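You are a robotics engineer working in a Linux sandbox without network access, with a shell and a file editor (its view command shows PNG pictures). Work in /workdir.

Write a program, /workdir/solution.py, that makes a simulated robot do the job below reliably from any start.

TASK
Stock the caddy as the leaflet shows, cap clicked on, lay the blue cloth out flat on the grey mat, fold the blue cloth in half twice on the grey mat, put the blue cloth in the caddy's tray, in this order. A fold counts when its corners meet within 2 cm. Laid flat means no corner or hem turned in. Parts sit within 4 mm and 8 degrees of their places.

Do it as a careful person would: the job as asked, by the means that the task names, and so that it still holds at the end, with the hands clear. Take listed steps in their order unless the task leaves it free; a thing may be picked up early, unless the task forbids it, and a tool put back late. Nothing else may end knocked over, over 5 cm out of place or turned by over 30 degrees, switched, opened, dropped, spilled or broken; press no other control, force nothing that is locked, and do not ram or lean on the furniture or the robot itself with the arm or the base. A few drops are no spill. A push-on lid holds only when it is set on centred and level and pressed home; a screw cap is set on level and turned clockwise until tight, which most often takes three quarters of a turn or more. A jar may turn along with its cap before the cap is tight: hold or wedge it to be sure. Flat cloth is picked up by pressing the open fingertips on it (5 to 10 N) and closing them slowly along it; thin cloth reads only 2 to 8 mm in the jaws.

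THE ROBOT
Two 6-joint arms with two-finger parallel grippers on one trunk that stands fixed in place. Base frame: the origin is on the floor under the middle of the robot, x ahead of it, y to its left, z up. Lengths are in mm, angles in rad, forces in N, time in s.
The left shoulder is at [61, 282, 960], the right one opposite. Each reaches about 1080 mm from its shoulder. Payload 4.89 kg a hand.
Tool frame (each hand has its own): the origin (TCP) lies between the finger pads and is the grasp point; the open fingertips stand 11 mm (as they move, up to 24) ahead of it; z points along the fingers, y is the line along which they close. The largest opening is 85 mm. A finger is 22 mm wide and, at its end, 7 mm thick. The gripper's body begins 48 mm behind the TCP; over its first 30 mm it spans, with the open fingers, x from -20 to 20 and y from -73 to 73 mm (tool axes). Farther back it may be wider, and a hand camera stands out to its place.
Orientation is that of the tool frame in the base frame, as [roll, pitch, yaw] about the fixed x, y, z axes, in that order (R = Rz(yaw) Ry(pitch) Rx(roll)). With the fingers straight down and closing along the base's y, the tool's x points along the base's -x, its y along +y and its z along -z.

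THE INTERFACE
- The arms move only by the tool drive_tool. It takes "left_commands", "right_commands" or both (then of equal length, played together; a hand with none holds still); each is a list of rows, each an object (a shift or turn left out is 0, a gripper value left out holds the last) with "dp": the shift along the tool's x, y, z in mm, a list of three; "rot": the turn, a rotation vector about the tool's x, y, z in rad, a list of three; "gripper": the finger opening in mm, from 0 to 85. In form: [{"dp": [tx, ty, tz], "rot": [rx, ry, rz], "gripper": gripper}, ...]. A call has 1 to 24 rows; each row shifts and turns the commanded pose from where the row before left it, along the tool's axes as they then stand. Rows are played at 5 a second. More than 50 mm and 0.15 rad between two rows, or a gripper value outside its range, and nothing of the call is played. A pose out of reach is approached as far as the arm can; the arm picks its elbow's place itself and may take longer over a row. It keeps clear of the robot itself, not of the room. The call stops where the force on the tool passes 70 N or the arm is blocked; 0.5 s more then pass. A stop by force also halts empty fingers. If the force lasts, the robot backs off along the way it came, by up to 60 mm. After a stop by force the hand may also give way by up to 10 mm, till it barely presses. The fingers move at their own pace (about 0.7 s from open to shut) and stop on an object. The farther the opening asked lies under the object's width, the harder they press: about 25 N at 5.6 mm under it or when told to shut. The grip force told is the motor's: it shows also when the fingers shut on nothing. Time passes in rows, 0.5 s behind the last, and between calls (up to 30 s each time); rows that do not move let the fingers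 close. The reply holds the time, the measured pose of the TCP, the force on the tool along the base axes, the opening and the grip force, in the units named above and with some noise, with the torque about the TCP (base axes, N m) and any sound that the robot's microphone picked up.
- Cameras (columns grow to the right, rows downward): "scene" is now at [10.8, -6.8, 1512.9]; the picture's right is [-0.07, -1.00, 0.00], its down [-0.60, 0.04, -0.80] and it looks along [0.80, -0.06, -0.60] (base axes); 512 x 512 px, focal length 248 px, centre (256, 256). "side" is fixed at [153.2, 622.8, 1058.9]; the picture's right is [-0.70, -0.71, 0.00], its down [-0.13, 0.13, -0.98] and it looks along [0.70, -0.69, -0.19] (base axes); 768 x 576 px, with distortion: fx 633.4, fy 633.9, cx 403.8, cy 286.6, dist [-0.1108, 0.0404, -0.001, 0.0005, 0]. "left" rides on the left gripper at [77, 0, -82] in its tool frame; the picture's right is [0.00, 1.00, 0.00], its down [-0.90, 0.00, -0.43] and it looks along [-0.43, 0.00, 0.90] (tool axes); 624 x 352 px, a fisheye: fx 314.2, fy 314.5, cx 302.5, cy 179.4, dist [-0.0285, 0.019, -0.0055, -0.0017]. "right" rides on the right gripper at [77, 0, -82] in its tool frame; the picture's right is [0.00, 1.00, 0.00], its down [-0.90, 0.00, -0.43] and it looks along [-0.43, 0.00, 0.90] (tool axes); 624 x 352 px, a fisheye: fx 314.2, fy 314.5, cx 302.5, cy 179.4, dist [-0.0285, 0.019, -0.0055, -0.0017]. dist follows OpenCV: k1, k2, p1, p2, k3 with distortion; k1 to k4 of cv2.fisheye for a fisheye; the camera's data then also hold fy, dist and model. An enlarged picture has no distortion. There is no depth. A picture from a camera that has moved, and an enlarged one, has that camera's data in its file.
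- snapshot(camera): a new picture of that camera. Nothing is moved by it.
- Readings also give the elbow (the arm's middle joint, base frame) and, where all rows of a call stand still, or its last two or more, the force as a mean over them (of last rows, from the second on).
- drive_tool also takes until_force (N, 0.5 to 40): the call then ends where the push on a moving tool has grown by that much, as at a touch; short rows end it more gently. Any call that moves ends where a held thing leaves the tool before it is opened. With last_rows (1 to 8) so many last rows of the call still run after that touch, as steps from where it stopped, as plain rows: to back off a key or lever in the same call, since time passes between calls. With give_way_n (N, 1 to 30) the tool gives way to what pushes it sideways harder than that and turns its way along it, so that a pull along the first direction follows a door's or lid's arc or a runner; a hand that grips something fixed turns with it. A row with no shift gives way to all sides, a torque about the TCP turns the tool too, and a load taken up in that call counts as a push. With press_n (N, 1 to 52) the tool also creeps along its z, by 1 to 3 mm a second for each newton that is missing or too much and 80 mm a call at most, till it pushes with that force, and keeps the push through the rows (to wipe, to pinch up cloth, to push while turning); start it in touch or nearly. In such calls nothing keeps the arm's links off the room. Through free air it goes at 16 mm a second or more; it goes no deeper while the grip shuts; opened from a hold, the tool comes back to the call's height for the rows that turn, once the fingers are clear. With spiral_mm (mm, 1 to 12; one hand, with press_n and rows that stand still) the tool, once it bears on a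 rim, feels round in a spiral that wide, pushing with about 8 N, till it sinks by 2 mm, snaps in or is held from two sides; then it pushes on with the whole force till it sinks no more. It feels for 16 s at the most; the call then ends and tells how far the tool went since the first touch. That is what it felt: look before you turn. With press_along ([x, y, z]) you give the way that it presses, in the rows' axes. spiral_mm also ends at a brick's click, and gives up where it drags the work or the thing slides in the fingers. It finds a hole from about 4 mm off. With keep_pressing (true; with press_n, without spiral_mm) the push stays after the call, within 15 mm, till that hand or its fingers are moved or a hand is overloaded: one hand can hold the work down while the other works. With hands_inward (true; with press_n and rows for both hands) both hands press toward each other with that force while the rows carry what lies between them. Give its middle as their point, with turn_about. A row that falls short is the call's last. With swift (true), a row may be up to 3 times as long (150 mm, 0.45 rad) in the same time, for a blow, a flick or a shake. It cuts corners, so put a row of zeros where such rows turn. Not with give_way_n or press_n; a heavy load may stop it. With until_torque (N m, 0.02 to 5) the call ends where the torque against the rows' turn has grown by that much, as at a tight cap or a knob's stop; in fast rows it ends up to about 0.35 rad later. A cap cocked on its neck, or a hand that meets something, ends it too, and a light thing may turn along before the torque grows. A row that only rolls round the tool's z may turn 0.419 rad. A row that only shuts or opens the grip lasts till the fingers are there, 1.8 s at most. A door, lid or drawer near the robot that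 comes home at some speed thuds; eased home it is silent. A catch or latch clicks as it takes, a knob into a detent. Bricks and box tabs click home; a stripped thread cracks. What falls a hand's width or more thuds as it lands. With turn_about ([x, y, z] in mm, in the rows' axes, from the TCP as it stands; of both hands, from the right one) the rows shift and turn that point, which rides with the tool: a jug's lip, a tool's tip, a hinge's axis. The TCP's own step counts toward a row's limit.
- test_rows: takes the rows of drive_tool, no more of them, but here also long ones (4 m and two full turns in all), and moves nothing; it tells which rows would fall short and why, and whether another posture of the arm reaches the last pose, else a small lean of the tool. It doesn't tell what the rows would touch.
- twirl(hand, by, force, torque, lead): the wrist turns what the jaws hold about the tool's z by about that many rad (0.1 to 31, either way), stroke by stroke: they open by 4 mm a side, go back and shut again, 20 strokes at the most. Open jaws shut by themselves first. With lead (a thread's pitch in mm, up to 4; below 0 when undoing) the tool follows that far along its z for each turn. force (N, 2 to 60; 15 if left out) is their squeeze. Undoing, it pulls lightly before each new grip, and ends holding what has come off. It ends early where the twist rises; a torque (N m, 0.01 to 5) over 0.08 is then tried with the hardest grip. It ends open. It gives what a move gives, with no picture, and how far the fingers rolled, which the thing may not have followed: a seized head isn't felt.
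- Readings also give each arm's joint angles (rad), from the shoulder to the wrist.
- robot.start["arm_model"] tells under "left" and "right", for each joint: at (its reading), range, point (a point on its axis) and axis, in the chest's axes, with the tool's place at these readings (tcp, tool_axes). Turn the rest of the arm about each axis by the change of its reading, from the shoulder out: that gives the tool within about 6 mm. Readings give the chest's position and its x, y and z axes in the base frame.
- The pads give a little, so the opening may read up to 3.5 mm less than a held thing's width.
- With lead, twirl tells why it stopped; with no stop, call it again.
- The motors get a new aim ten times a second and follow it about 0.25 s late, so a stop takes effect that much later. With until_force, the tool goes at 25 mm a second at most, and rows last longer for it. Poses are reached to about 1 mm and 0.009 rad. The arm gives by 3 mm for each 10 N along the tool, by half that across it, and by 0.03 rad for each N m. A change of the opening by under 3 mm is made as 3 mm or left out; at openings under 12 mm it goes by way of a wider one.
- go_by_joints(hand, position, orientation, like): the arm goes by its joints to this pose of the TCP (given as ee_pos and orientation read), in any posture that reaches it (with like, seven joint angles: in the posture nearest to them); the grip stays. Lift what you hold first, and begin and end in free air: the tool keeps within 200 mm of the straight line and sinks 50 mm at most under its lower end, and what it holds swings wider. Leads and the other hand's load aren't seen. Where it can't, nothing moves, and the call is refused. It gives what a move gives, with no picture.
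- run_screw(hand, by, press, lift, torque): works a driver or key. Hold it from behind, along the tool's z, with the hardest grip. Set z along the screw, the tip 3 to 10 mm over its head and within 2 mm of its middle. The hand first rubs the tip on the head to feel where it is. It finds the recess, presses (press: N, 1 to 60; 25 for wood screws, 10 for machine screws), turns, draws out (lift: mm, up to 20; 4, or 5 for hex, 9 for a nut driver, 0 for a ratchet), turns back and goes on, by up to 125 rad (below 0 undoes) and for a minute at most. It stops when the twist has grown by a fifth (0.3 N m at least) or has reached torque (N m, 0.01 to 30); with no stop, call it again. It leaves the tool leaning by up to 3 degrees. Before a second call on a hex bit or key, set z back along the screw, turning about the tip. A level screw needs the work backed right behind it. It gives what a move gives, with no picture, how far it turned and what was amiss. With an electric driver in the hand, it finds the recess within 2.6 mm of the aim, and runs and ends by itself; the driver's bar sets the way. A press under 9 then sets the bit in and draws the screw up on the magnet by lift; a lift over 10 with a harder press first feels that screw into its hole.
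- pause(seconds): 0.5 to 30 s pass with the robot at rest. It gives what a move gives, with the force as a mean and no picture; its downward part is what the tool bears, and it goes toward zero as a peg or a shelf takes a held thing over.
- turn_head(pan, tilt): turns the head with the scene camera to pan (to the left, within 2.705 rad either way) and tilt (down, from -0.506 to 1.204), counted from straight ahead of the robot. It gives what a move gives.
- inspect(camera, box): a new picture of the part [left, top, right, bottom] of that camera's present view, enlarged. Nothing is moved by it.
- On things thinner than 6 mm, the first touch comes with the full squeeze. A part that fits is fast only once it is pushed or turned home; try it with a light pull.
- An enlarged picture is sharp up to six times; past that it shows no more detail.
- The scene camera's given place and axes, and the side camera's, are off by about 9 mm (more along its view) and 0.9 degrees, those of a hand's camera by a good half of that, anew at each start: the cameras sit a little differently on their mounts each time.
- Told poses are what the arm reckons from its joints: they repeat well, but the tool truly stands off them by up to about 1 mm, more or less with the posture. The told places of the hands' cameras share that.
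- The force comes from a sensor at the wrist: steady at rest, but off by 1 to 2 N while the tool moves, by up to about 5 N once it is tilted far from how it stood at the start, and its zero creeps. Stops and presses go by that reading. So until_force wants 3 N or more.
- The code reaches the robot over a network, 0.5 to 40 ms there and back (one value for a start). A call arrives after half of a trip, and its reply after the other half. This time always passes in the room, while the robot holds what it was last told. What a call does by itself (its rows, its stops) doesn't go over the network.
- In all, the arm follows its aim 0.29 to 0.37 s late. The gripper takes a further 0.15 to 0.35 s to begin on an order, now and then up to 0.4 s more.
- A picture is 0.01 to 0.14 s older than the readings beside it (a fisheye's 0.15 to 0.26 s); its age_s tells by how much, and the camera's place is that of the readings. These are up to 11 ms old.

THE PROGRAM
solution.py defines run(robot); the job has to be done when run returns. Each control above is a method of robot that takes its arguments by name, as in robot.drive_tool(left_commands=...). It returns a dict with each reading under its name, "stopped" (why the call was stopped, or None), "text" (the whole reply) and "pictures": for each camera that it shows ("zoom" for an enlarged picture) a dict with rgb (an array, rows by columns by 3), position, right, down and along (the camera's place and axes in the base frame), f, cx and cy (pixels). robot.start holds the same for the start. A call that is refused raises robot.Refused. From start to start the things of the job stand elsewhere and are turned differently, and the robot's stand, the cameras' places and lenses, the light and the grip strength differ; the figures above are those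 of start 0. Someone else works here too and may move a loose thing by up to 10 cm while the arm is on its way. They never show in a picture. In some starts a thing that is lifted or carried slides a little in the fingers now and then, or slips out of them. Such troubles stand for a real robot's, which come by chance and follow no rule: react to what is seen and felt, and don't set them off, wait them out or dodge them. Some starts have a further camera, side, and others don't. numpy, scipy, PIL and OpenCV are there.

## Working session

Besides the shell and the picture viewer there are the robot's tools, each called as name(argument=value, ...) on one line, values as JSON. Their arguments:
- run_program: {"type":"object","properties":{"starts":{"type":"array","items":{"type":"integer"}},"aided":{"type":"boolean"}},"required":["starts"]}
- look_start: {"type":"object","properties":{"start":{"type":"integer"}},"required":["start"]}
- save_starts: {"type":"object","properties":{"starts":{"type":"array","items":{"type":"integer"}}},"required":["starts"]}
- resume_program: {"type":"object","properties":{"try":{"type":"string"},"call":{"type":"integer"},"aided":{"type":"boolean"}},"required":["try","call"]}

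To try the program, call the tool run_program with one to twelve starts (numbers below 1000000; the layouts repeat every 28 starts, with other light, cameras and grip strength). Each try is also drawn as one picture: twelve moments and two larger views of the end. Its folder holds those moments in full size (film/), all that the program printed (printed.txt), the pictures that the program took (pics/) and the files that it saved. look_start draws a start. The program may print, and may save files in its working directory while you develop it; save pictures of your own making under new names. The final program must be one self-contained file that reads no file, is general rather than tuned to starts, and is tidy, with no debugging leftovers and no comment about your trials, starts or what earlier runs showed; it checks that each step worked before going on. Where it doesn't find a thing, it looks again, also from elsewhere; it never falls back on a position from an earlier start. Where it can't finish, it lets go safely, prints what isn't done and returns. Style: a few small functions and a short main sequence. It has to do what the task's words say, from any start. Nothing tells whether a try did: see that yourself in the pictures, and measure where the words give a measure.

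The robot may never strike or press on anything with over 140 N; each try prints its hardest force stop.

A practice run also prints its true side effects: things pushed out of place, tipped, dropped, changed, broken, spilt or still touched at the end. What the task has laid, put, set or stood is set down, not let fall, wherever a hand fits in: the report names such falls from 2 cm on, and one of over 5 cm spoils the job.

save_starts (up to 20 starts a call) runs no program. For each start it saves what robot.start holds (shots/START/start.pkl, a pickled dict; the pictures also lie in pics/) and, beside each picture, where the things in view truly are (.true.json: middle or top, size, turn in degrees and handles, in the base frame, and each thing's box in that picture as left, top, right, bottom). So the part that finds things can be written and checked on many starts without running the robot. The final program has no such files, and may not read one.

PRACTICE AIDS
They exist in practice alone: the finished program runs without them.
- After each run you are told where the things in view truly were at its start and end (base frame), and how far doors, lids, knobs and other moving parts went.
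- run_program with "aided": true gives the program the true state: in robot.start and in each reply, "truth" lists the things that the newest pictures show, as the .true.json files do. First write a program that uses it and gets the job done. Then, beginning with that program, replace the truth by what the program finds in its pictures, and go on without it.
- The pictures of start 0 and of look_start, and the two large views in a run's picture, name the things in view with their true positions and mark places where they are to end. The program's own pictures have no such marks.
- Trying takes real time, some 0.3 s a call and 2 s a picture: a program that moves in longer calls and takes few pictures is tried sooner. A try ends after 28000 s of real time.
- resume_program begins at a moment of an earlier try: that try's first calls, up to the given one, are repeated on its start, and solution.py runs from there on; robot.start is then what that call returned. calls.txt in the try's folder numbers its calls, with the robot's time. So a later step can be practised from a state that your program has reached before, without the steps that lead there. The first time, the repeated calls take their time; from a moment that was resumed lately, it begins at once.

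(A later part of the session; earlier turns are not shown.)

View /tmp/a.png

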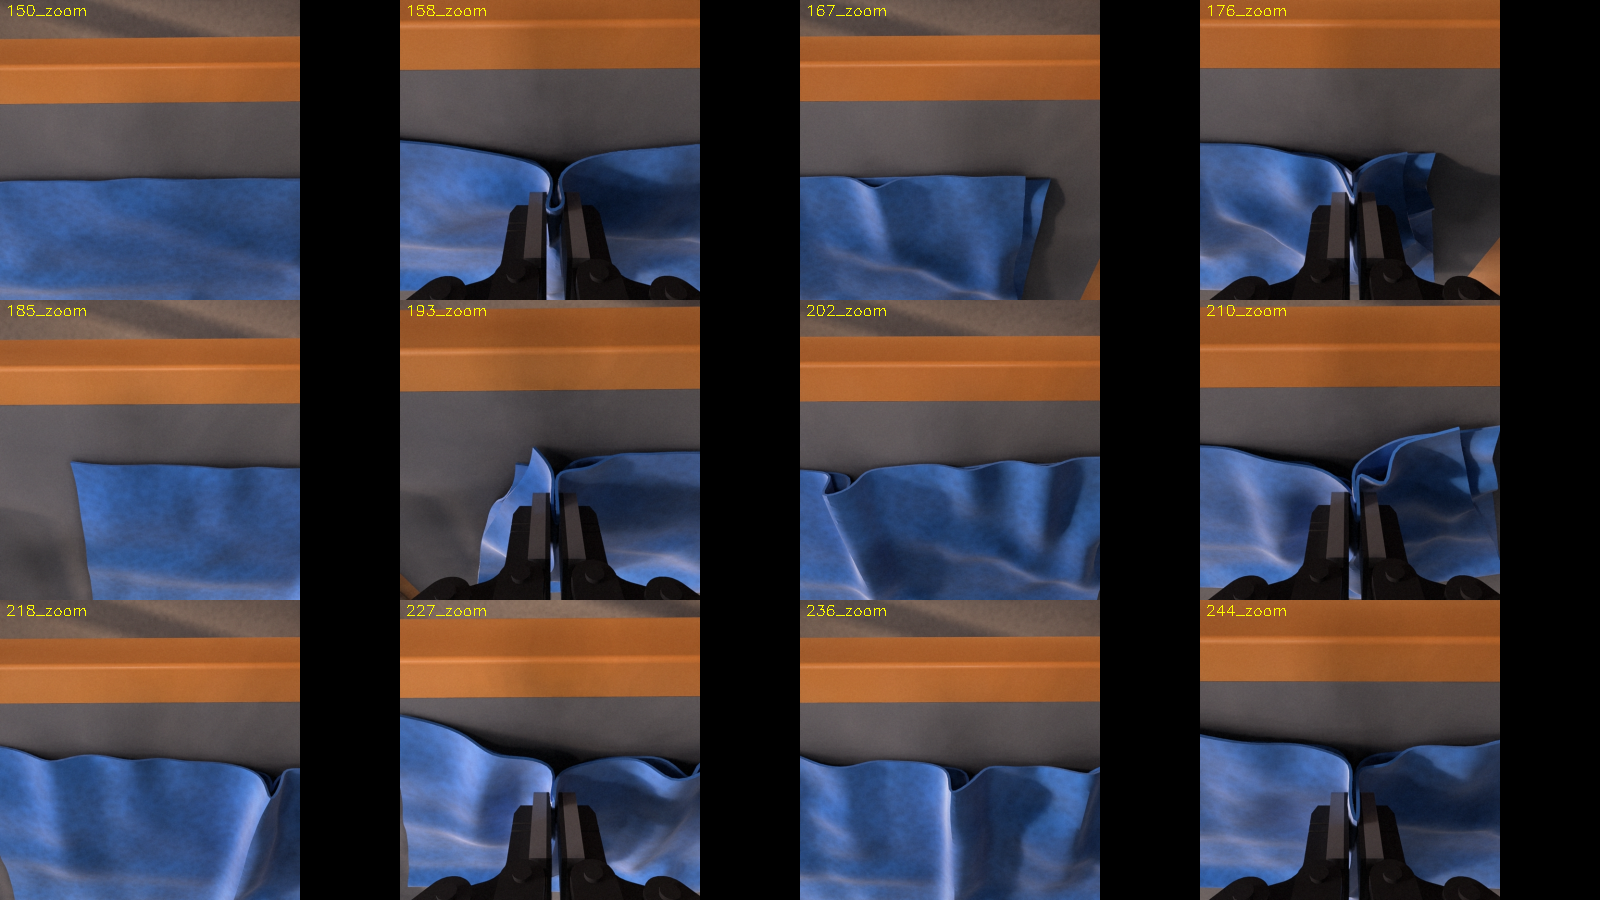

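```bash
cd /workdir; ls src dev; wc -l src/*; cat src/75_cloth.py
```

```text
dev:
arms.py
base.py
brief.sh
build.sh
cl.py
ed.py
f1.py
f1b.py
folds.py
hv.py
last.py
mont.py
mounts010.pkl
off.py
old028
old036
old037
old040
old048
pics.py
replay.py
res.py
spy.py
st.py
unr.py

src:
00_head.py
10_geometry.py
20_rig.py
30_calib.py
40_parts.py
45_caddy.py
50_room.py
60_stock.py
70_seecloth.py
75_cloth.py
78_flat.py
80_fold.py
   10 src/00_head.py
  106 src/10_geometry.py
  148 src/20_rig.py
   96 src/30_calib.py
  169 src/40_parts.py
   60 src/45_caddy.py
  173 src/50_room.py
  294 src/60_stock.py
  105 src/70_seecloth.py
  151 src/75_cloth.py
  164 src/78_flat.py
  131 src/80_fold.py
 1607 total
# ---------------------------------------------------------------- handling the cloth

# A pinch is a point for the fingertips, a yaw and a sway (the level direction and angle by which the fingers
# are swung). The cloth's ridge between the jaws runs along heading(yaw).
Pinch = namedtuple("Pinch", "p yaw sway", defaults=[0 * UP])
OUTWARD = {hand: -SIDE[hand] * np.pi / 2 for hand in HANDS}     # yaws of hands side by side, with their cameras apart
LAYER = 1.05                                                    # the cloth's thickness


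def tips_at(pinch, opening=0, lean=0.0, sway=0 * UP):
    R = turn(np.cross(pinch.sway + sway, UP)) @ facing_down(pinch.yaw, lean)
    return Pose(pinch.p + UP * (abs(R[2, :2]) @ [11, opening / 2 + 7]) - tip_ahead(opening) * R[:, 2], R)


def pinch_pose(room, hand, pinch, opening=30):
    """The hand's pose with its fingertips on the table at a pinch; None if that is out of reach or hemmed in."""
    for lean in sorted(np.linspace(-0.4, 0.4, 9), key=abs):
        pose = tips_at(pinch._replace(p=at_height(pinch.p, room.level_at(pinch.p))), opening, lean)
        if slack(hand, raised(pose, 70)) > 3:
            return pose if abs(pinch.yaw) < 2.65 and clearance(pose, opening, room.balls() + room.walls) > 3 else None
    return None


def carrying_pose(hand, pinch):
    """The hand's pose with its fingertips at a pinch in the air, leaning outward as far as the reach needs."""
    outward = unit(at_height(pinch.p - [60, 420 * SIDE[hand], 0], 0))
    poses = [tips_at(pinch, sway=lean * outward) for lean in np.arange(0, 1.0, 0.05)]
    return next((pose for pose in poses if slack(hand, pose) > 8), poses[-1])


def tip_of(rig, hand):
    pose = rig.pose(hand)
    return pose.p + tip_ahead(0) * pose.R[:, 2]


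def span_of(rig):
    return np.linalg.norm((tip_of(rig, "left") - tip_of(rig, "right"))[:2])


def abreast(middle, angle, span):
    """Pinches for both hands, a span apart on a line turned from the y axis by an angle, their ridges along it."""
    return {hand: Pinch(middle + SIDE[hand] * span / 2 * heading(angle + np.pi / 2), OUTWARD[hand] + angle) for hand in HANDS}


def turned(rig, pinches, middle, swing=0.0, sway=1.0):
    """Pinches as far apart as the hands now are, round a new middle, turned by an angle and with part of their sway."""
    R, half = turn(UP * swing), at_height(tip_of(rig, "left") - tip_of(rig, "right"), 0) / 2
    return {hand: Pinch(middle + SIDE[hand] * R @ half, pinch.yaw + swing, sway * R @ pinch.sway) for hand, pinch in pinches.items()}


def shift_row(rig, hand, shift, **more):
    return {"dp": (rig.pose(hand).R.T @ shift).tolist(), **more}


def lift(rig, hands, height, step=20):
    """Takes hands straight up, as far as they reach."""
    poses = {hand: raised(rig.pose(hand), height) for hand in hands}
    for hand, pose in poses.items():
        if slack(hand, pose) < 8:
            poses[hand] = carrying_pose(hand, Pinch(tip_of(rig, hand) + UP * height, yaw_of(pose.R)))
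    return rig.follow(poses, step=step)


def hover(rig, room, pinches):
    """Brings the hands over their pinches; returns what each hand's camera sees round its pinch, or None."""
    poses = {hand: pinch_pose(room, hand, pinch) for hand, pinch in pinches.items()}
    if None in poses.values():
        return None
    ways = {hand: rig.over(hand, raised(pose, 70), room.level + HOVER) for hand, pose in poses.items()}
    if not rig.follow(*({hand: way[min(k, len(way) - 1)] for hand, way in ways.items()} for k in range(3)), grip=70, step=48):
        return None
    rig.drive({hand: [{}] for hand in pinches})
    return {hand: rig.look(hand, at=grid(pinch.p, 55, 55)) for hand, pinch in pinches.items()}


def touch_down(rig, room, pinches, opening, force):
    """Sets the fingertips on the cloth at pinches; tells whether they got there."""
    poses = {hand: pinch_pose(room, hand, pinch, opening) for hand, pinch in pinches.items()}
    return (None not in poses.values()
            and rig.follow({hand: raised(pose, 45) for hand, pose in poses.items()}, grip=opening, exact=True)
            and rig.follow({hand: raised(pose, 6) for hand, pose in poses.items()}, step=12)
            and rig.drive({hand: [{}] * 9 for hand in poses}, press_n=force))


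def holds_cloth(rig, *hands):
    return all(1.0 < rig.width(hand) < 16 for hand in hands) and "left the tool" not in str(rig.reading["stopped"])


def pinch_up(rig, room, pinches):
    """Presses the open fingertips on the cloth and closes them slowly, a second time where a hand has missed;
    tells whether both hands hold it."""
    hands = list(pinches)
    for opening in (30, 36):
        if not touch_down(rig, room, {hand: pinches[hand] for hand in hands}, opening, 7):
            return False
        rig.drive({hand: [{"gripper": float(g)} for g in (*range(opening - 6, 4, -6), 0, 0)] for hand in hands}, press_n=7)
        rig.drive({hand: [{}] * 6 for hand in hands}, press_n=2)
        trace("pinch", {hand: (rig.width(hand), rig.squeeze(hand)) for hand in hands})
        firm = 0.93 * max(map(rig.squeeze, HANDS))
        hands = [hand for hand in hands if not holds_cloth(rig, hand) or rig.width(hand) < 1.8 and rig.squeeze(hand) < firm]
        if not hands:
            return True
    return holds_cloth(rig, *pinches)


def sweep(rig, *stops, step=20, **options):
    """Moves the pinching hands through stops, each a pinch for each hand; tells whether they still hold the cloth."""
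    there = rig.follow(*({hand: carrying_pose(hand, pinch) for hand, pinch in stop.items()} for stop in stops),
                       step=step, **options)
    return there and holds_cloth(rig, *stops[0])


def laying_way(room, end, travel, length, brush=None, landing=((1, 18), (14, 4))):
    """The way of a held edge that wipes the hanging hem back, lays the cloth down and drags it on till over an end.
    The hem is wiped over the table's edge, or else brushed along the top for a given way. The edge comes down
    backward, so that the flap outside the jaws is brushed outward."""
    if brush is None:
        back = next(back for back in range(0, 900, 4) if within(room.table, end - travel * back) < -40)
        wipe = (back, length + 15), (back, length - 35)
    else:
        wipe = (length + brush, length + 10), (length, length - 16)
    return [at_height(end - travel * back, room.level + height) for back, height in (*wipe, (30, 36), (0, 26), *landing)]


def lift_off(rig, room, hands):
    lift(rig, hands, 45, step=15)
    lift(rig, hands, max(5, room.level + HOVER - min(rig.pose(hand).p[2] for hand in hands)), step=30)


def release(rig, room, hands, drag=0 * UP):
    """Opens the hands pressed on the cloth, which smooths out their pinches, drags it taut and takes them up."""
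    rig.drive({hand: [{}] * 7 for hand in hands}, press_n=5)
    rig.drive({hand: [shift_row(rig, hand, drag / 9, gripper=opening) for opening in (10, 14, 18, 22, 26, 30, 34, 34, 34)] + [{}] * 2
               for hand in hands}, press_n=5)
    lift_off(rig, room, hands)


def give_up(rig, room, hands):
    """Lets down on the mat whatever of the cloth the hands still hold."""
    holders = [hand for hand in hands if 1.0 < rig.width(hand) < 16]
    trace("pinch", "give up", holders)
    if holders and max(tip_of(rig, hand)[2] for hand in holders) > room.level + 60:
        rest(rig, *(hand for hand in hands if hand not in holders))
        room.cloth = placed(room.mat, (-30, 30, 0))
        way = laying_way(room, room.cloth - [0, 110, 0], -heading(np.pi / 2), 300, 0)
        offsets = {hand: at_height(tip_of(rig, hand) - np.mean([tip_of(rig, h) for h in holders], 0), 0) for hand in holders}
        sweep(rig, *({hand: Pinch(p + offsets[hand], yaw_of(rig.pose(hand).R), 0.4 * heading(OUTWARD[hand])) for hand in holders}
                     for p in way))
    if holders:
        release(rig, room, holders)
    lift_off(rig, room, [hand for hand in hands if rig.pose(hand).p[2] < room.level + HOVER - 10] or hands)
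```

```bash
cd /workdir; cat src/80_fold.py; cat /tmp/g2.py; cat /tmp/m4.py
```

```text
# ---------------------------------------------------------------- folding the cloth

def middles_of(quad, direction):
    """The middles of a four-sided figure's sides, counterclockwise from the one farthest in a direction."""
    middles = (quad + np.roll(quad, -1, 0)) / 2
    return np.roll(middles, -np.argmax(middles @ heading(direction)), 0)


def slip_off(rig, room, hands, travel, lip):
    """Lets go of a crease: the jaws open ahead, and the rear finger brushes the pinched lip over."""
    shifts = [3 * travel, 6 * travel, 0 * UP, 0 * UP] + [lip / 3 * travel + dz * UP for dz in (0, 2, 6)]
    rig.drive({hand: [shift_row(rig, hand, shift, gripper=26 if k else 14) for k, shift in enumerate(shifts)] for hand in hands})
    lift_off(rig, room, hands)


def pinch_middles(rig, room, pinches):
    """Pinches a ridge from the middle of one edge to the middle of the other, once more where the halves turn out
    unequal. Tells whether both hands hold the cloth."""
    across = unit(pinches["left"].p - pinches["right"].p)
    along, views = np.cross(across, UP), hover(rig, room, pinches)
    for hand, pinch in pinches.items():
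        edge = views and edge_in(views[hand], pinch.p, -SIDE[hand] * across)
        if edge is None:
            return False
        pinches[hand] = pinch._replace(p=edge - V["edge"][hand] * SIDE[hand] * across)
    if not pinch_up(rig, room, pinches):
        return False
    for hand, pinch in pinches.items():
        for _ in range(2):
            at = at_height(tip_of(rig, hand), room.level)
            cloth = cloth_along(rig.look(hand), at - 10 * SIDE[hand] * across, along, (175, 15))
            uneven = cloth[-75:].sum() - cloth[:75].sum()
            trace("pinch uneven", hand, at[:2], cloth[:75].sum() + 100, cloth[-75:].sum() + 100, uneven)
            if abs(uneven) < V["uneven"]:
                break
            release(rig, room, [hand])
            if not pinch_up(rig, room, {hand: pinch._replace(p=at + 12 * np.sign(uneven) * along)}):
                return False
    return True


def deepen_grip(rig, hand):
    """Lifts the pinched ridge a little, so that the layer under it arches too, and grips both lower down."""
    low = rig.pose(hand)
    lift(rig, HANDS, V["tent"], step=6)
    peek(rig, hand)
    rig.drive({hand: [{"gripper": V["open"]}] + [{}] * 2})
    peek(rig, hand)
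    rig.move(hand, Pose(low.p + V["out"] * at_height(-low.R[:, 2], 0) / np.linalg.norm(low.R[:2, 2]) + V["above"] * UP, low.R), step=6)
    peek(rig, hand)
    rig.drive({hand: [{"gripper": float(g)} for g in (*range(V["open"] - 6, 4, -6), 0, 0, 0, 0, 0)]})
    trace("pinch deep", rig.width(hand), rig.squeeze(hand))
    peek(rig, hand)
    return holds_cloth(rig, hand)


def lay_folded(rig, room, pinches, centre):
    """Lifts the line between two pinches till the halves hang, turns it square to the table's edge, and lays the
    halves down round a centre with their crease leading."""
    travel, length, room.cloth = heading(room.mat.angle), CLOTH_SIDE / 2 - 15, centre
    swing = wrap(room.mat.angle + np.pi / 2 - angle_of(pinches["left"].p - pinches["right"].p))
    stops = laying_way(room, centre + travel * (length - CLOTH_SIDE / 4), travel, length, landing=[(-6, 9)])
    start = at_height(tip_of(rig, "left") + tip_of(rig, "right"), 2 * stops[0][2] + 10) / 2
    way = [turned(rig, pinches, start + t * (stops[0] - start), t * swing) for t in (0, 0.25, 0.5, 0.75, 1)]
    if sweep(rig, *way, step=12) and peek(rig, "left") and sweep(rig, *(turned(rig, way[-1], p) for p in stops[1:]), step=12):
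        peek(rig, "left")
        return slip_off(rig, room, HANDS, travel, 15)
    give_up(rig, room, HANDS)


def fold_once(rig, room, quad):
    """Folds the open cloth by the middles of its side hems."""
    far, left, near, right = middles_of(quad, room.mat.angle)
    pinches = {}
    for hand, middle, other in (("left", left, right), ("right", right, left)):
        rucked = max(0, CLOTH_SIDE - 2 * np.linalg.norm(quad - middle, axis=1).min())
        pinches[hand] = Pinch(middle + 0.4 * rucked * unit(far - near), angle_of(other - middle))
    if pinch_middles(rig, room, pinches):
        return lay_folded(rig, room, pinches, placed(room.mat, (-95, 10, 0)))
    give_up(rig, room, HANDS)


def fold_again(rig, room, quad):
    """Folds the strip by the middles of its loose hems and of its crease; the hands lean apart."""
    crease, _, loose, _ = middles_of(quad, room.mat.angle)
    ahead = unit(crease - loose)
    top = {"right": Pinch(crease - 45 * ahead, angle_of(ahead))}
    if hover(rig, room, top) and touch_down(rig, room, top, 30, 4):
        rig.drive({"right": [shift_row(rig, "right", V["drag"] / 5 * ahead)] * 5 + [{}] * 2}, press_n=4)
    lift_off(rig, room, ["right"])
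    pinches = {"left": Pinch(loose, angle_of(ahead), 0.4 * ahead), "right": Pinch(crease, angle_of(ahead), -0.2 * ahead)}
    if pinch_middles(rig, room, pinches) and deepen_grip(rig, "left"):
        return lay_folded(rig, room, pinches, placed(room.mat, (-90, 0, 0)))
    give_up(rig, room, HANDS)


def pinch_edge(rig, room, hand, edge, inward, layers):
    """Takes up the layers at an edge of the cloth: one finger holds them down while the other, tilted down to the
    mat, pushes the edge to it. Tells whether the hand holds cloth."""
    gather, opening = V["gather"], 38
    pinch = Pinch(edge + (gather - opening / 2) * inward, angle_of(inward) + SIDE[hand] * np.pi / 2, layers * LAYER / (gather + 7) * inward)
    views = hover(rig, room, {hand: pinch})
    seen = views and edge_in(views[hand], edge, inward)
    if seen is None or not touch_down(rig, room, {hand: pinch._replace(p=pinch.p + seen - edge)}, opening, 10):
        return False
    rig.drive({hand: [row for g in np.linspace(opening, 0, 8)[1:-1]
                      for row in ({"gripper": float(g)}, shift_row(rig, hand, inward * opening / 14))]}, press_n=10)
    rig.drive({hand: [{"gripper": 0}] + [{}] * 5}, press_n=2)
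    trace("pinch", hand, rig.width(hand), rig.squeeze(hand))
    return holds_cloth(rig, hand)


def folded_to(rig, room, length, width):
    """The cloth's corners if it lies on the mat as a neat rectangle of this size, else None."""
    outline = see_cloth(rig, room)
    quad, strays = quad_of(outline)
    sides = np.sort(sides_of(quad))
    trace("gaps", area_of(outline) / length / width, sides_of(quad), strays)
    neat = abs(sides - [width, width, length, length]).max() < 24 and strays.max() < 20
    return quad if neat and on_mat(room, quad) else None


def put_in_tray(rig, room, quad):
    """Draws the packet by its crease over the tray's wall, so that its loose hems always trail."""
    edge, _, back, _ = middles_of(quad, room.mat.angle - np.pi / 2)
    if pinch_edge(rig, room, "right", edge, unit(back - edge), 4):
        way = [Pinch(placed(room.caddy, (-5, y, z)), room.caddy.angle) for y, z in ((170, 55), (60, 60), (-20, 40), (-52, FLOOR + 9))]
        if lift(rig, ["right"], 35, step=10) and sweep(rig, *({"right": pinch} for pinch in way), step=10):
            room.cloth = room.caddy.centre
            return slip_off(rig, room, ["right"], heading(room.caddy.angle - np.pi / 2), 14)
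    give_up(rig, room, ["right"])
V = {"uneven": 15, "gather": 29, "edge": {"left": 13.5, "right": 16}, "peek": 1, "drag": 11, "tent": 20, "open": 24, "out": 0, "above": 1}
def run(robot):
    rig, room = restore(robot)
    room.cloth = placed(room.mat, (-95, 10, 0))
    quad = folded_to(rig, room, CLOTH_SIDE, CLOTH_SIDE / 2)
    fold_again(rig, room, quad)
    quad = folded_to(rig, room, CLOTH_SIDE / 2, CLOTH_SIDE / 2)
V = {"rounds": 8, "inset": 24, "lean": 0.5, "in": 12, "reach": 130, "uneven": 15, "share": 0.33}
def cloth_job(rig, room):
    fold_once(rig, room, lay_flat(rig, room))
    quad = folded_to(rig, room, CLOTH_SIDE, CLOTH_SIDE / 2)
    if quad is None: return
    fold_again(rig, room, quad)
    quad = folded_to(rig, room, CLOTH_SIDE / 2, CLOTH_SIDE / 2)
    if quad is None: return
    put_in_tray(rig, room, quad)
    outline = see_cloth(rig, room); quad, strays = quad_of(outline)
    trace("tray", sides_of(quad), strays)
    print("done", rig.reading["time_s"])
def run(robot):
    rig = Rig(Spy(robot))
    k = int(round(abs(robot.start["left_ee_pos"][0]) * 10))
    V.update(({"reach": 138, "in": 12}, {"reach": 130, "in": 24})[k % 2]); V["share"] = (0.36, 0.27)[k // 2 % 2]
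    try:
        room = get_bearings(rig)
        trace("table", rig.mounts["scene"].round(5).tolist(), rig.mounts["left"].round(5).tolist(), rig.mounts["right"].round(5).tolist())
        trace("gains", {k: np.round(v, 3).tolist() for k, v in rig.gains.items()})
        trace("flat variant", V)
        survey_caddy(rig, room)
        room.cloth = room.mat.centre + [-50, 300, 0]
        cloth_job(rig, room)
    except Trouble as e:
        print("trouble", e)
```

```bash
cd /workdir; cat src/78_flat.py src/70_seecloth.py; cat dev/res.py dev/spy.py dev/build.sh
```

```text
# ---------------------------------------------------------------- laying the cloth flat

def shift_of(view, corner):
    """How far a corner of the cloth lies from where it was seen, by a close view; None if it is no longer there."""
    outline = cloth_outline(view, corner.p, 60)
    if outline is None:
        return None
    near = outline[np.linalg.norm(outline - corner.p, axis=1) < 25]
    depth = (near - corner.p) @ corner.inward
    trace("corner", corner.p[:2], len(near) and near[np.argmin(depth)] - corner.p)
    if not len(near) or depth.min() < -20:
        return None
    return near[depth < depth.min() + 1].mean(0) - corner.p


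def pinch_corners(rig, room, corners, pinches):
    """Pinches the cloth with both hands, if a close look shows that the corners next to them have not moved."""
    views = hover(rig, room, pinches)
    shifts = {hand: views and shift_of(views[hand], corner) for hand, corner in corners.items()}
    if any(shift is None for shift in shifts.values()):
        return False
    return pinch_up(rig, room, {hand: pinch._replace(p=pinch.p + np.clip(shifts.get(hand, 0), -4, 4)) for hand, pinch in pinches.items()})


def hem_grips(outline, reach=130):
    """The outline's tips, the likeliest true corner first, each with two points just inside the edge that runs
    from it: one next to it and one further on."""
    hull, middle = cv2.convexHull(outline[:, :2].astype(np.float32)), outline.mean(0)
    grips = []
    for tip in corners_of(outline, 2.6):
        for way in (1, -1):
            ring = np.roll(outline, -tip.index, 0)[::way]
            far = np.argmax(np.linalg.norm(ring - tip.p, axis=1) > reach)
            if 8 < far < len(ring) - 9:
                points = [ring[k] + 12 * np.cross(UP, way * unit(ring[k + 8] - ring[k - 8])) for k in (11, far)]
                fault = 40 * tip.angle - np.linalg.norm(tip.p - middle) + np.mean([within(hull, p) for p in ring[:far + 8]])
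                grips.append((fault, tip, *points, way))
    return [grip[1:] for grip in sorted(grips, key=lambda grip: grip[0])]


def stretch(rig, most):
    """Draws the hands apart till the cloth is taut between them."""
    way = unit(tip_of(rig, "left") - tip_of(rig, "right")) * (most - span_of(rig)) / 2
    rig.follow({hand: Pose(rig.pose(hand).p + SIDE[hand] * way, rig.pose(hand).R) for hand in HANDS}, step=1.8, until_force=3)
    trace("stretch", span_of(rig), most)
    rig.drive({hand: [shift_row(rig, hand, -1.5 * SIDE[hand] * unit(way))] for hand in HANDS})


def draw_out(rig, pinches, swing, stops, sway):
    """Lifts the pinched cloth, turns it by an angle, stretches it and lays it down along stops, the hands
    keeping a part of their sway; tells whether they still hold it."""
    if not lift(rig, HANDS, 170):
        return False
    start, end = at_height(tip_of(rig, "left") + tip_of(rig, "right"), 2 * stops[0][2]) / 2, stops[0]
    way = [turned(rig, pinches, start + t * (end - start) + 25 * UP, t * swing, 1 + t * (sway - 1)) for t in (0.25, 0.5, 0.75, 1)]
    if not sweep(rig, *way):
        return False
    stretch(rig, CLOTH_SIDE - 28)
    return sweep(rig, *(turned(rig, way[-1], p) for p in stops))


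def open_out(rig, room, outline):
    """Lifts the cloth by a corner and by one of its hems, so that the other hem hangs free, and lays it down with
    that hem to one side. Returns where the corner was laid, or None."""
    for tip, corner, edge, way in hem_grips(outline):
        left, right = sorted((corner, edge), key=lambda p: -p[1])
        hand, angle = "left" if corner is left else "right", angle_of(left - right) - np.pi / 2
        yaws = {h: np.clip(OUTWARD[h] + angle, -2.6, 2.6) for h in HANDS}
        pinches = {h: Pinch(p, yaws[h], 0.4 * heading(yaws[h])) for h, p in zip(HANDS, (left, right))}
        if all(pinch_pose(room, *item) for item in pinches.items()) and \
                all(np.linalg.norm(tip.p - p) > 45 for p in room.tried):
            break
    else:
        room.tried = []
        return None
    room.tried.append(tip.p)
    if pinch_corners(rig, room, {hand: tip}, pinches):
        final, away = room.mat.angle - SIDE[hand] * 0.12, way * SIDE[hand] < 0
        travel = heading(final) * (1 if away else -1)
        room.cloth = placed(room.mat, (-45, 38, 0))
        stops = laying_way(room, room.cloth + 115 * travel, travel, CLOTH_SIDE - 20, None if away else 50)
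        if draw_out(rig, pinches, final - angle, stops, 1):
            room.tried, laid = [], at_height(tip_of(rig, hand), room.level)
            release(rig, room, HANDS, 26 * travel)
            return laid + 26 * travel + turn(UP * (final - angle)) @ (tip.p - corner)
    return give_up(rig, room, HANDS)


def corner_pinches(hem):
    """Pinches next to a hem's corners, their ridges along it; where one hand stands behind the other, both lean ahead."""
    along = unit(hem["left"].p - hem["right"].p)
    yaws = {hand: OUTWARD[hand] + wrap(angle_of(along) - np.pi / 2) for hand in HANDS}
    return {hand: Pinch(corner.p - 18 * SIDE[hand] * along + V["inset"] * np.cross(UP, along),
                        yaws[hand] if abs(yaws[hand]) < 2.3 else wrap(yaws[hand] + np.pi), V["lean"] * along[0] * along)
            for hand, corner in hem.items()}


def spread(rig, room, hem):
    """Lifts the cloth by the corners of a hem and draws it over the table's edge onto the mat, that hem leading."""
    pinches = corner_pinches(hem)
    if pinch_corners(rig, room, hem, pinches):
        travel, swing = heading(room.mat.angle), wrap(room.mat.angle + np.pi / 2 - angle_of(hem["left"].p - hem["right"].p))
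        room.cloth = placed(room.mat, (-38, 34, 0))
        if draw_out(rig, pinches, swing, laying_way(room, room.cloth + travel * (CLOTH_SIDE / 2 - 48), travel, CLOTH_SIDE - 40), 0):
            return release(rig, room, HANDS, 38 * travel)
    give_up(rig, room, HANDS)


def iron(rig, room, corner, inward):
    """Smooths a corner: one fingertip holds the cloth down while the other slides out over the corner."""
    hand = "left" if corner[1] > room.cloth[1] else "right"
    pinch = Pinch(corner + 58 * inward, wrap(angle_of(inward) + np.pi / 2, np.pi))
    trace("iron", hand, corner[:2])
    rest(rig, *(other for other in HANDS if other != hand))
    views = hover(rig, room, {hand: pinch})
    if views and cloth_along(views[hand], pinch.p, inward, (12, 10)).min() > 0.9 and touch_down(rig, room, {hand: pinch}, 0, 4):
        openings = np.arange(0, 66, 6.0)
        rig.drive({hand: [shift_row(rig, hand, (a - b) / 2 * inward + (tip_ahead(b) - tip_ahead(a)) * UP, gripper=b)
                          for a, b in zip(openings, openings[1:])] + [{}] * 2}, press_n=4)
    lift_off(rig, room, [hand])


def on_mat(room, points, margin=3):
    return abs((points - room.mat.centre) @ turn(UP * room.mat.angle))[:, :2].max() < MAT_SIDE / 2 - margin


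def open_hems(outline, quad, strays):
    """The hems of a cloth that lies open, the one with the neatest corners first; of equal ones, a side hem."""
    corners = []
    for p in quad:
        inward = unit(quad.mean(0) - p)
        depth = (outline - p) @ inward
        corners.append(Corner(outline[depth < depth.min() + 1].mean(0), inward, np.pi / 2, np.argmin(depth)))
    faults = np.maximum(strays, 5) + np.roll(np.maximum(strays, 5), -1) + 3 * unit(np.roll(quad, -1, 0) - quad)[:, 1]
    return [{"right": corners[k], "left": corners[(k + 1) % 4]} for k in np.argsort(faults)]


def within_reach(room, hem):
    return (unit(hem["left"].p - hem["right"].p)[1] > -0.35
            and all(pinch_pose(room, *item) for item in corner_pinches(hem).items()))


def lay_flat(rig, room):
    """Works on the cloth till it lies open and square on the mat, with no corner turned in; returns its corners."""
    laid, ironed = None, False
    for _ in range(V.get("rounds", 14)):
        outline = see_cloth(rig, room)
        quad, strays = quad_of(outline)
        area, short = area_of(outline) / CLOTH_SIDE ** 2, sides_of(quad) < 0.965 * CLOTH_SIDE
        trace("state", area, sides_of(quad), strays)
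        squared = abs(wrap(angle_of(quad[1] - quad[0]) - room.mat.angle, np.pi / 2)) < 0.2
        faulty = (strays > 7) | (short | np.roll(short, 1)) & (quad[:, 0] > quad[:, 0].mean())
        if area > 0.92 and squared and on_mat(room, quad) and strays.max() < 18:
            if not faulty.any() and not short.any():
                return quad
            if faulty.any() and not ironed:
                for corner in quad[faulty]:
                    iron(rig, room, corner, unit(quad.mean(0) - corner))
                ironed = True
                continue
        hems = open_hems(outline, quad, strays + 6 * faulty) if area > 0.8 else free_hems(outline, laid)
        hem = next((hem for hem in hems if within_reach(room, hem)), None)
        laid, ironed = spread(rig, room, hem) if hem else open_out(rig, room, outline), False
    raise Trouble("the cloth doesn't lie flat")
# ---------------------------------------------------------------- seeing the cloth

CLOTH_SIDE = 295.0
Corner = namedtuple("Corner", "p inward angle index")


def cloth_outline(view, centre, reach):
    """The cloth's outline on the table, counterclockwise, as points 2 mm apart; None if it doesn't show."""
    points = grid(centre + UP * 2, reach, 1.0)
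    mask = ~opened(~largest(opened(painted("blue", view.sample(points)) > 0.5, 3)), 7)
    if mask.sum() < 400:
        return None
    ring = max(cv2.findContours(mask.astype(np.uint8), cv2.RETR_EXTERNAL, cv2.CHAIN_APPROX_NONE)[0], key=len)[:, 0]
    ring = ndimage.gaussian_filter1d(points[ring[:, 1], ring[:, 0]], 1.5, axis=0, mode="wrap") - UP * 2
    ring = ring[::1 if area_of(ring) > 0 else -1]
    run = np.r_[0, np.cumsum(np.linalg.norm(np.diff(ring, axis=0), axis=1))]
    return np.column_stack([np.interp(np.arange(0, run[-1], 2.0), run, values) for values in ring.T])


def cloth_along(view, centre, direction, half):
    """How much of a strip through a point is cloth, for each mm along a direction."""
    points = centre + UP * 2 + grid(0 * UP, half, 1.0) @ turn(UP * angle_of(direction)).T
    return np.mean(painted("blue", view.sample(points)) > 0.5, 1)


def edge_in(view, edge, inward):
    """Where a close view shows the cloth's edge next to a point; None if it is not there."""
    cloth = cloth_along(view, edge, inward, (20, 8))
    trace("pinch edge", edge[:2], 20.5 - cloth.sum())
    return edge + inward * (20.5 - cloth.sum()) if cloth[0] < 0.5 < cloth[-1] else None


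def area_of(outline):
    return np.cross(outline, np.roll(outline, -1, 0))[:, 2].sum() / 2


def corners_of(outline, widest=2.2, arm=14):
    """The places where an outline turns sharply outward."""
    before, after = (unit(np.roll(outline, k, 0) - outline + 1e-9) for k in (arm, -arm))
    angles = np.arctan2(np.cross(after, before)[:, 2], np.sum(after * before, 1)) % (2 * np.pi)
    sharp = (angles == ndimage.minimum_filter1d(angles, 2 * arm + 1, mode="wrap")) & (angles < widest)
    return [Corner(outline[i], unit(before[i] + after[i]), angles[i], i) for i in np.flatnonzero(sharp)]


def see_cloth(rig, room, hands=HANDS):
    """The cloth's whole outline, seen from the head with the free hands out of the way."""
    def look_at(centre):
        rest(rig, *hands)
        outline = cloth_outline(rig.look("scene", at=grid(centre, 270, 270)), centre, 270)
        if outline is not None:
            room.cloth = at_height((outline.min(0) + outline.max(0)) / 2, room.level)
        return outline if outline is not None and abs(outline - centre).max() < 262 else None

    for _ in range(2):
        outline = look_at(room.cloth)
        if outline is not None:
            return outline
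    for view, patch, reach in sightings(rig, room, room.cloth):
        outline = cloth_outline(view, patch, reach)
        if outline is not None:
            look_at(outline.mean(0))
            outline = look_at(room.cloth)
        if outline is not None:
            return outline
    raise Trouble("the cloth is not found")


def free_hems(outline, corner):
    """The whole hems that an outline shows next to a point, the likeliest first; each is a corner for either hand."""
    hems = []
    corners = corners_of(outline, 2.45) if corner is not None else []
    for a in corners:
        for b in corners:
            length, off = np.linalg.norm(b.p - a.p), min(np.linalg.norm(c.p - corner) for c in (a, b))
            if 0.75 < length / CLOTH_SIDE < 1.08 and off < 45:
                between_them = np.roll(outline, -a.index, 0)[:(b.index - a.index) % len(outline)]
                bulge = np.cross(between_them - a.p, unit(b.p - a.p))[:, 2]
                fault = max(bulge.max(), -0.5 * bulge.min()) + 0.3 * abs(length - CLOTH_SIDE) + \
                    25 * (abs(a.angle - np.pi / 2) + abs(b.angle - np.pi / 2))
                trace("hem", a.p[:2], b.p[:2], length, a.angle, b.angle, bulge.min(), bulge.max(), fault)
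                hems.append((fault, {"right": a, "left": b}))
    return [hem for fault, hem in sorted(hems, key=lambda hem: hem[0]) if fault < 75]


def quad_of(outline):
    """The four-sided figure that fits an outline: its corners, counterclockwise, and for each
    how far the outline strays from it there."""
    box = cv2.boxPoints(cv2.minAreaRect(outline[:, :2].astype(np.float32)))
    quad = np.array([at_height(p, outline[0, 2]) for p in box])
    quad = quad[::1 if area_of(quad) > 0 else -1]
    for _ in range(2):
        hems = unit(np.roll(quad, -1, 0) - quad)
        depth = np.cross(hems[:, None], outline - quad[:, None])[..., 2]
        nearest = np.argmin(depth, 0)
        lines = [cv2.fitLine(outline[nearest == k, :2].astype(np.float32), cv2.DIST_L1, 0, 0.01, 0.01)[:, 0]
                 if np.sum(nearest == k) > 9 else np.r_[hems[k, :2], quad[k, :2]] for k in range(4)]
        for k, (a, b) in enumerate(zip(np.roll(lines, 1, 0), lines)):
            quad[k, :2] = a[2:] + a[:2] * np.linalg.lstsq(np.c_[a[:2], -b[:2]], b[2:] - a[2:], rcond=None)[0][0]
    distances = np.linalg.norm(outline - quad[:, None], axis=-1)
    strays = [max(distances[k].min(), abs(depth.min(0))[np.argmin(distances, 0) == k].max(initial=0)) for k in range(4)]
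    return quad, np.array(strays)


def sides_of(quad):
    return np.linalg.norm(np.roll(quad, -1, 0) - quad, axis=1)
"""python3 dev/res.py RUN main.py -> builds solution.py with restore() for that run"""
import sys,re,subprocess
import numpy as np
run,main=sys.argv[1:3]
L=open(f'/workdir/runs/{run}/log.txt').read().split('\n')
tab=next(l for l in L if l.startswith('## table'))
m=[eval(x) for x in re.findall(r'\[[^\]]*,[^\]]*\]',tab)][:3]
g=next(l for l in L if l.startswith('## gains'))[9:]
def place(l):
    a=re.search(r'\(\[([^\]]*)\], ([-\d.]+)\)',l); return [float(x) for x in a[1].split()],float(a[2])
mats=[place(l) for l in L if l.startswith('## calib')]
mat=(np.mean([x[0] for x in mats],0).tolist(),float(np.mean([x[1] for x in mats])))
cad=[place(l) for l in L if l.startswith('## caddy')][-1]
code=f'''
def restore(robot):
    spy = Spy(robot)
    spy.start = dict(robot.start); spy.start["pictures"] = {{c: robot.snapshot(camera=c)["pictures"][c] for c in ("scene", "left", "right")}}
    rig = Rig(spy)
    rig.mounts = dict(zip(("scene", "left", "right"), map(np.array, {m})))
    rig.gains = {{k: np.array(v) for k, v in {g}.items()}}
    room = Room(Place(np.array({mat[0]}), {mat[1]}), find_table(rig.lens("scene"), {mat[0][2]}))
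    room.caddy = Place(np.array({cad[0]}), {cad[1]})
    trace("table", *{m}); trace("gains", {g})
    trace("calib", room.mat); trace("caddy", room.caddy)
    return rig, room
'''
open('/tmp/_res.py','w').write(code+open(main).read())
subprocess.run(['bash','/workdir/dev/build.sh','/tmp/_res.py'])

# ---------------------------------------------------------------- dev only
import time as _time, pickle as _pickle, traceback as _tb, sys as _sys
np.set_printoptions(precision=2, suppress=True, linewidth=200)
_LOG = []
def _fmt(a):
    if isinstance(a, (float, np.floating)): return f"{a:.3f}"
    if isinstance(a, tuple): return "(" + ", ".join(_fmt(x) for x in a) + ")"
    return str(a)
def trace(*a):
    with open("log.txt", "a") as f: f.write("## " + " ".join(_fmt(x) for x in a) + "\n")
class Spy:
    def __init__(s, robot):
        s.r = robot; s.start = robot.start; s.Refused = robot.Refused; s.n = 0; s.truth = {}
        open("log.txt", "w").close(); s.note(robot.start)
    def note(s, r):
        out = ""
        for t in r.get("truth", []) or []:
            key = [t.get(k) for k in ("centre", "tilt", "own_corners", "lies_open", "top_z") if k in t]
            if s.truth.get(t["name"], [None])[0] != key and key: out += f"      T {t['name']} {key}\n"
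            s.truth[t["name"]] = (key, t)
        return out
    def __getattr__(s, name):
        def call(**kw):
            s.n += 1
            r = getattr(s.r, name)(**kw)
            line = f"{s.n} {r.get('time_s')} {name[:5]} " + " ".join(f"{k.replace('_commands', '')}={len(v) if 'commands' in k else v}" for k, v in kw.items())
            for h in ("left", "right"):
                if h + "_commands" in kw or kw.get("hand") == h:
                    line += f" {h[0]}{r[h+'_ee_pos']} F{r[h+'_wrist_force']} w{r[h+'_gripper_width']} g{r[h+'_grasp_force']}"
            if name not in ("snapshot", "inspect"):
                note = r["text"].split("time_s")[0].strip()
                extra = {k: v for k, v in r.items() if k not in s.start and k != "truth" and "joints allow" not in k and "mean force" not in k}
                if note or r["stopped"] or extra: line += f" !! {(r['stopped'] or '')[:110]} | {note.replace(r['stopped'] or '@', '')} {extra or ''}"
            with open("log.txt", "a") as f: f.write(line + "\n" + s.note(r))
            return r
        return call
def peek(rig, *hands):
    if V.get("peek"):
        c = (tip_of(rig, "left") + tip_of(rig, "right")) / 2 if span_of(rig) < 330 else tip_of(rig, hands[0])
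        if not hands: rig.look("scene", at=grid(c - UP * 40, 150, 150))
        for h in hands: rig.look(h, at=grid(tip_of(rig, h) - UP * 20, 50, 50))
    return True
#!/bin/bash
# usage: build.sh main.py
cd /workdir; : > solution.py
for f in src/*.py dev/spy.py "$@"; do cat $f >> solution.py; printf "\n\n" >> solution.py; done
python3 -c "import ast;ast.parse(open('solution.py').read())"; wc -l solution.py
```

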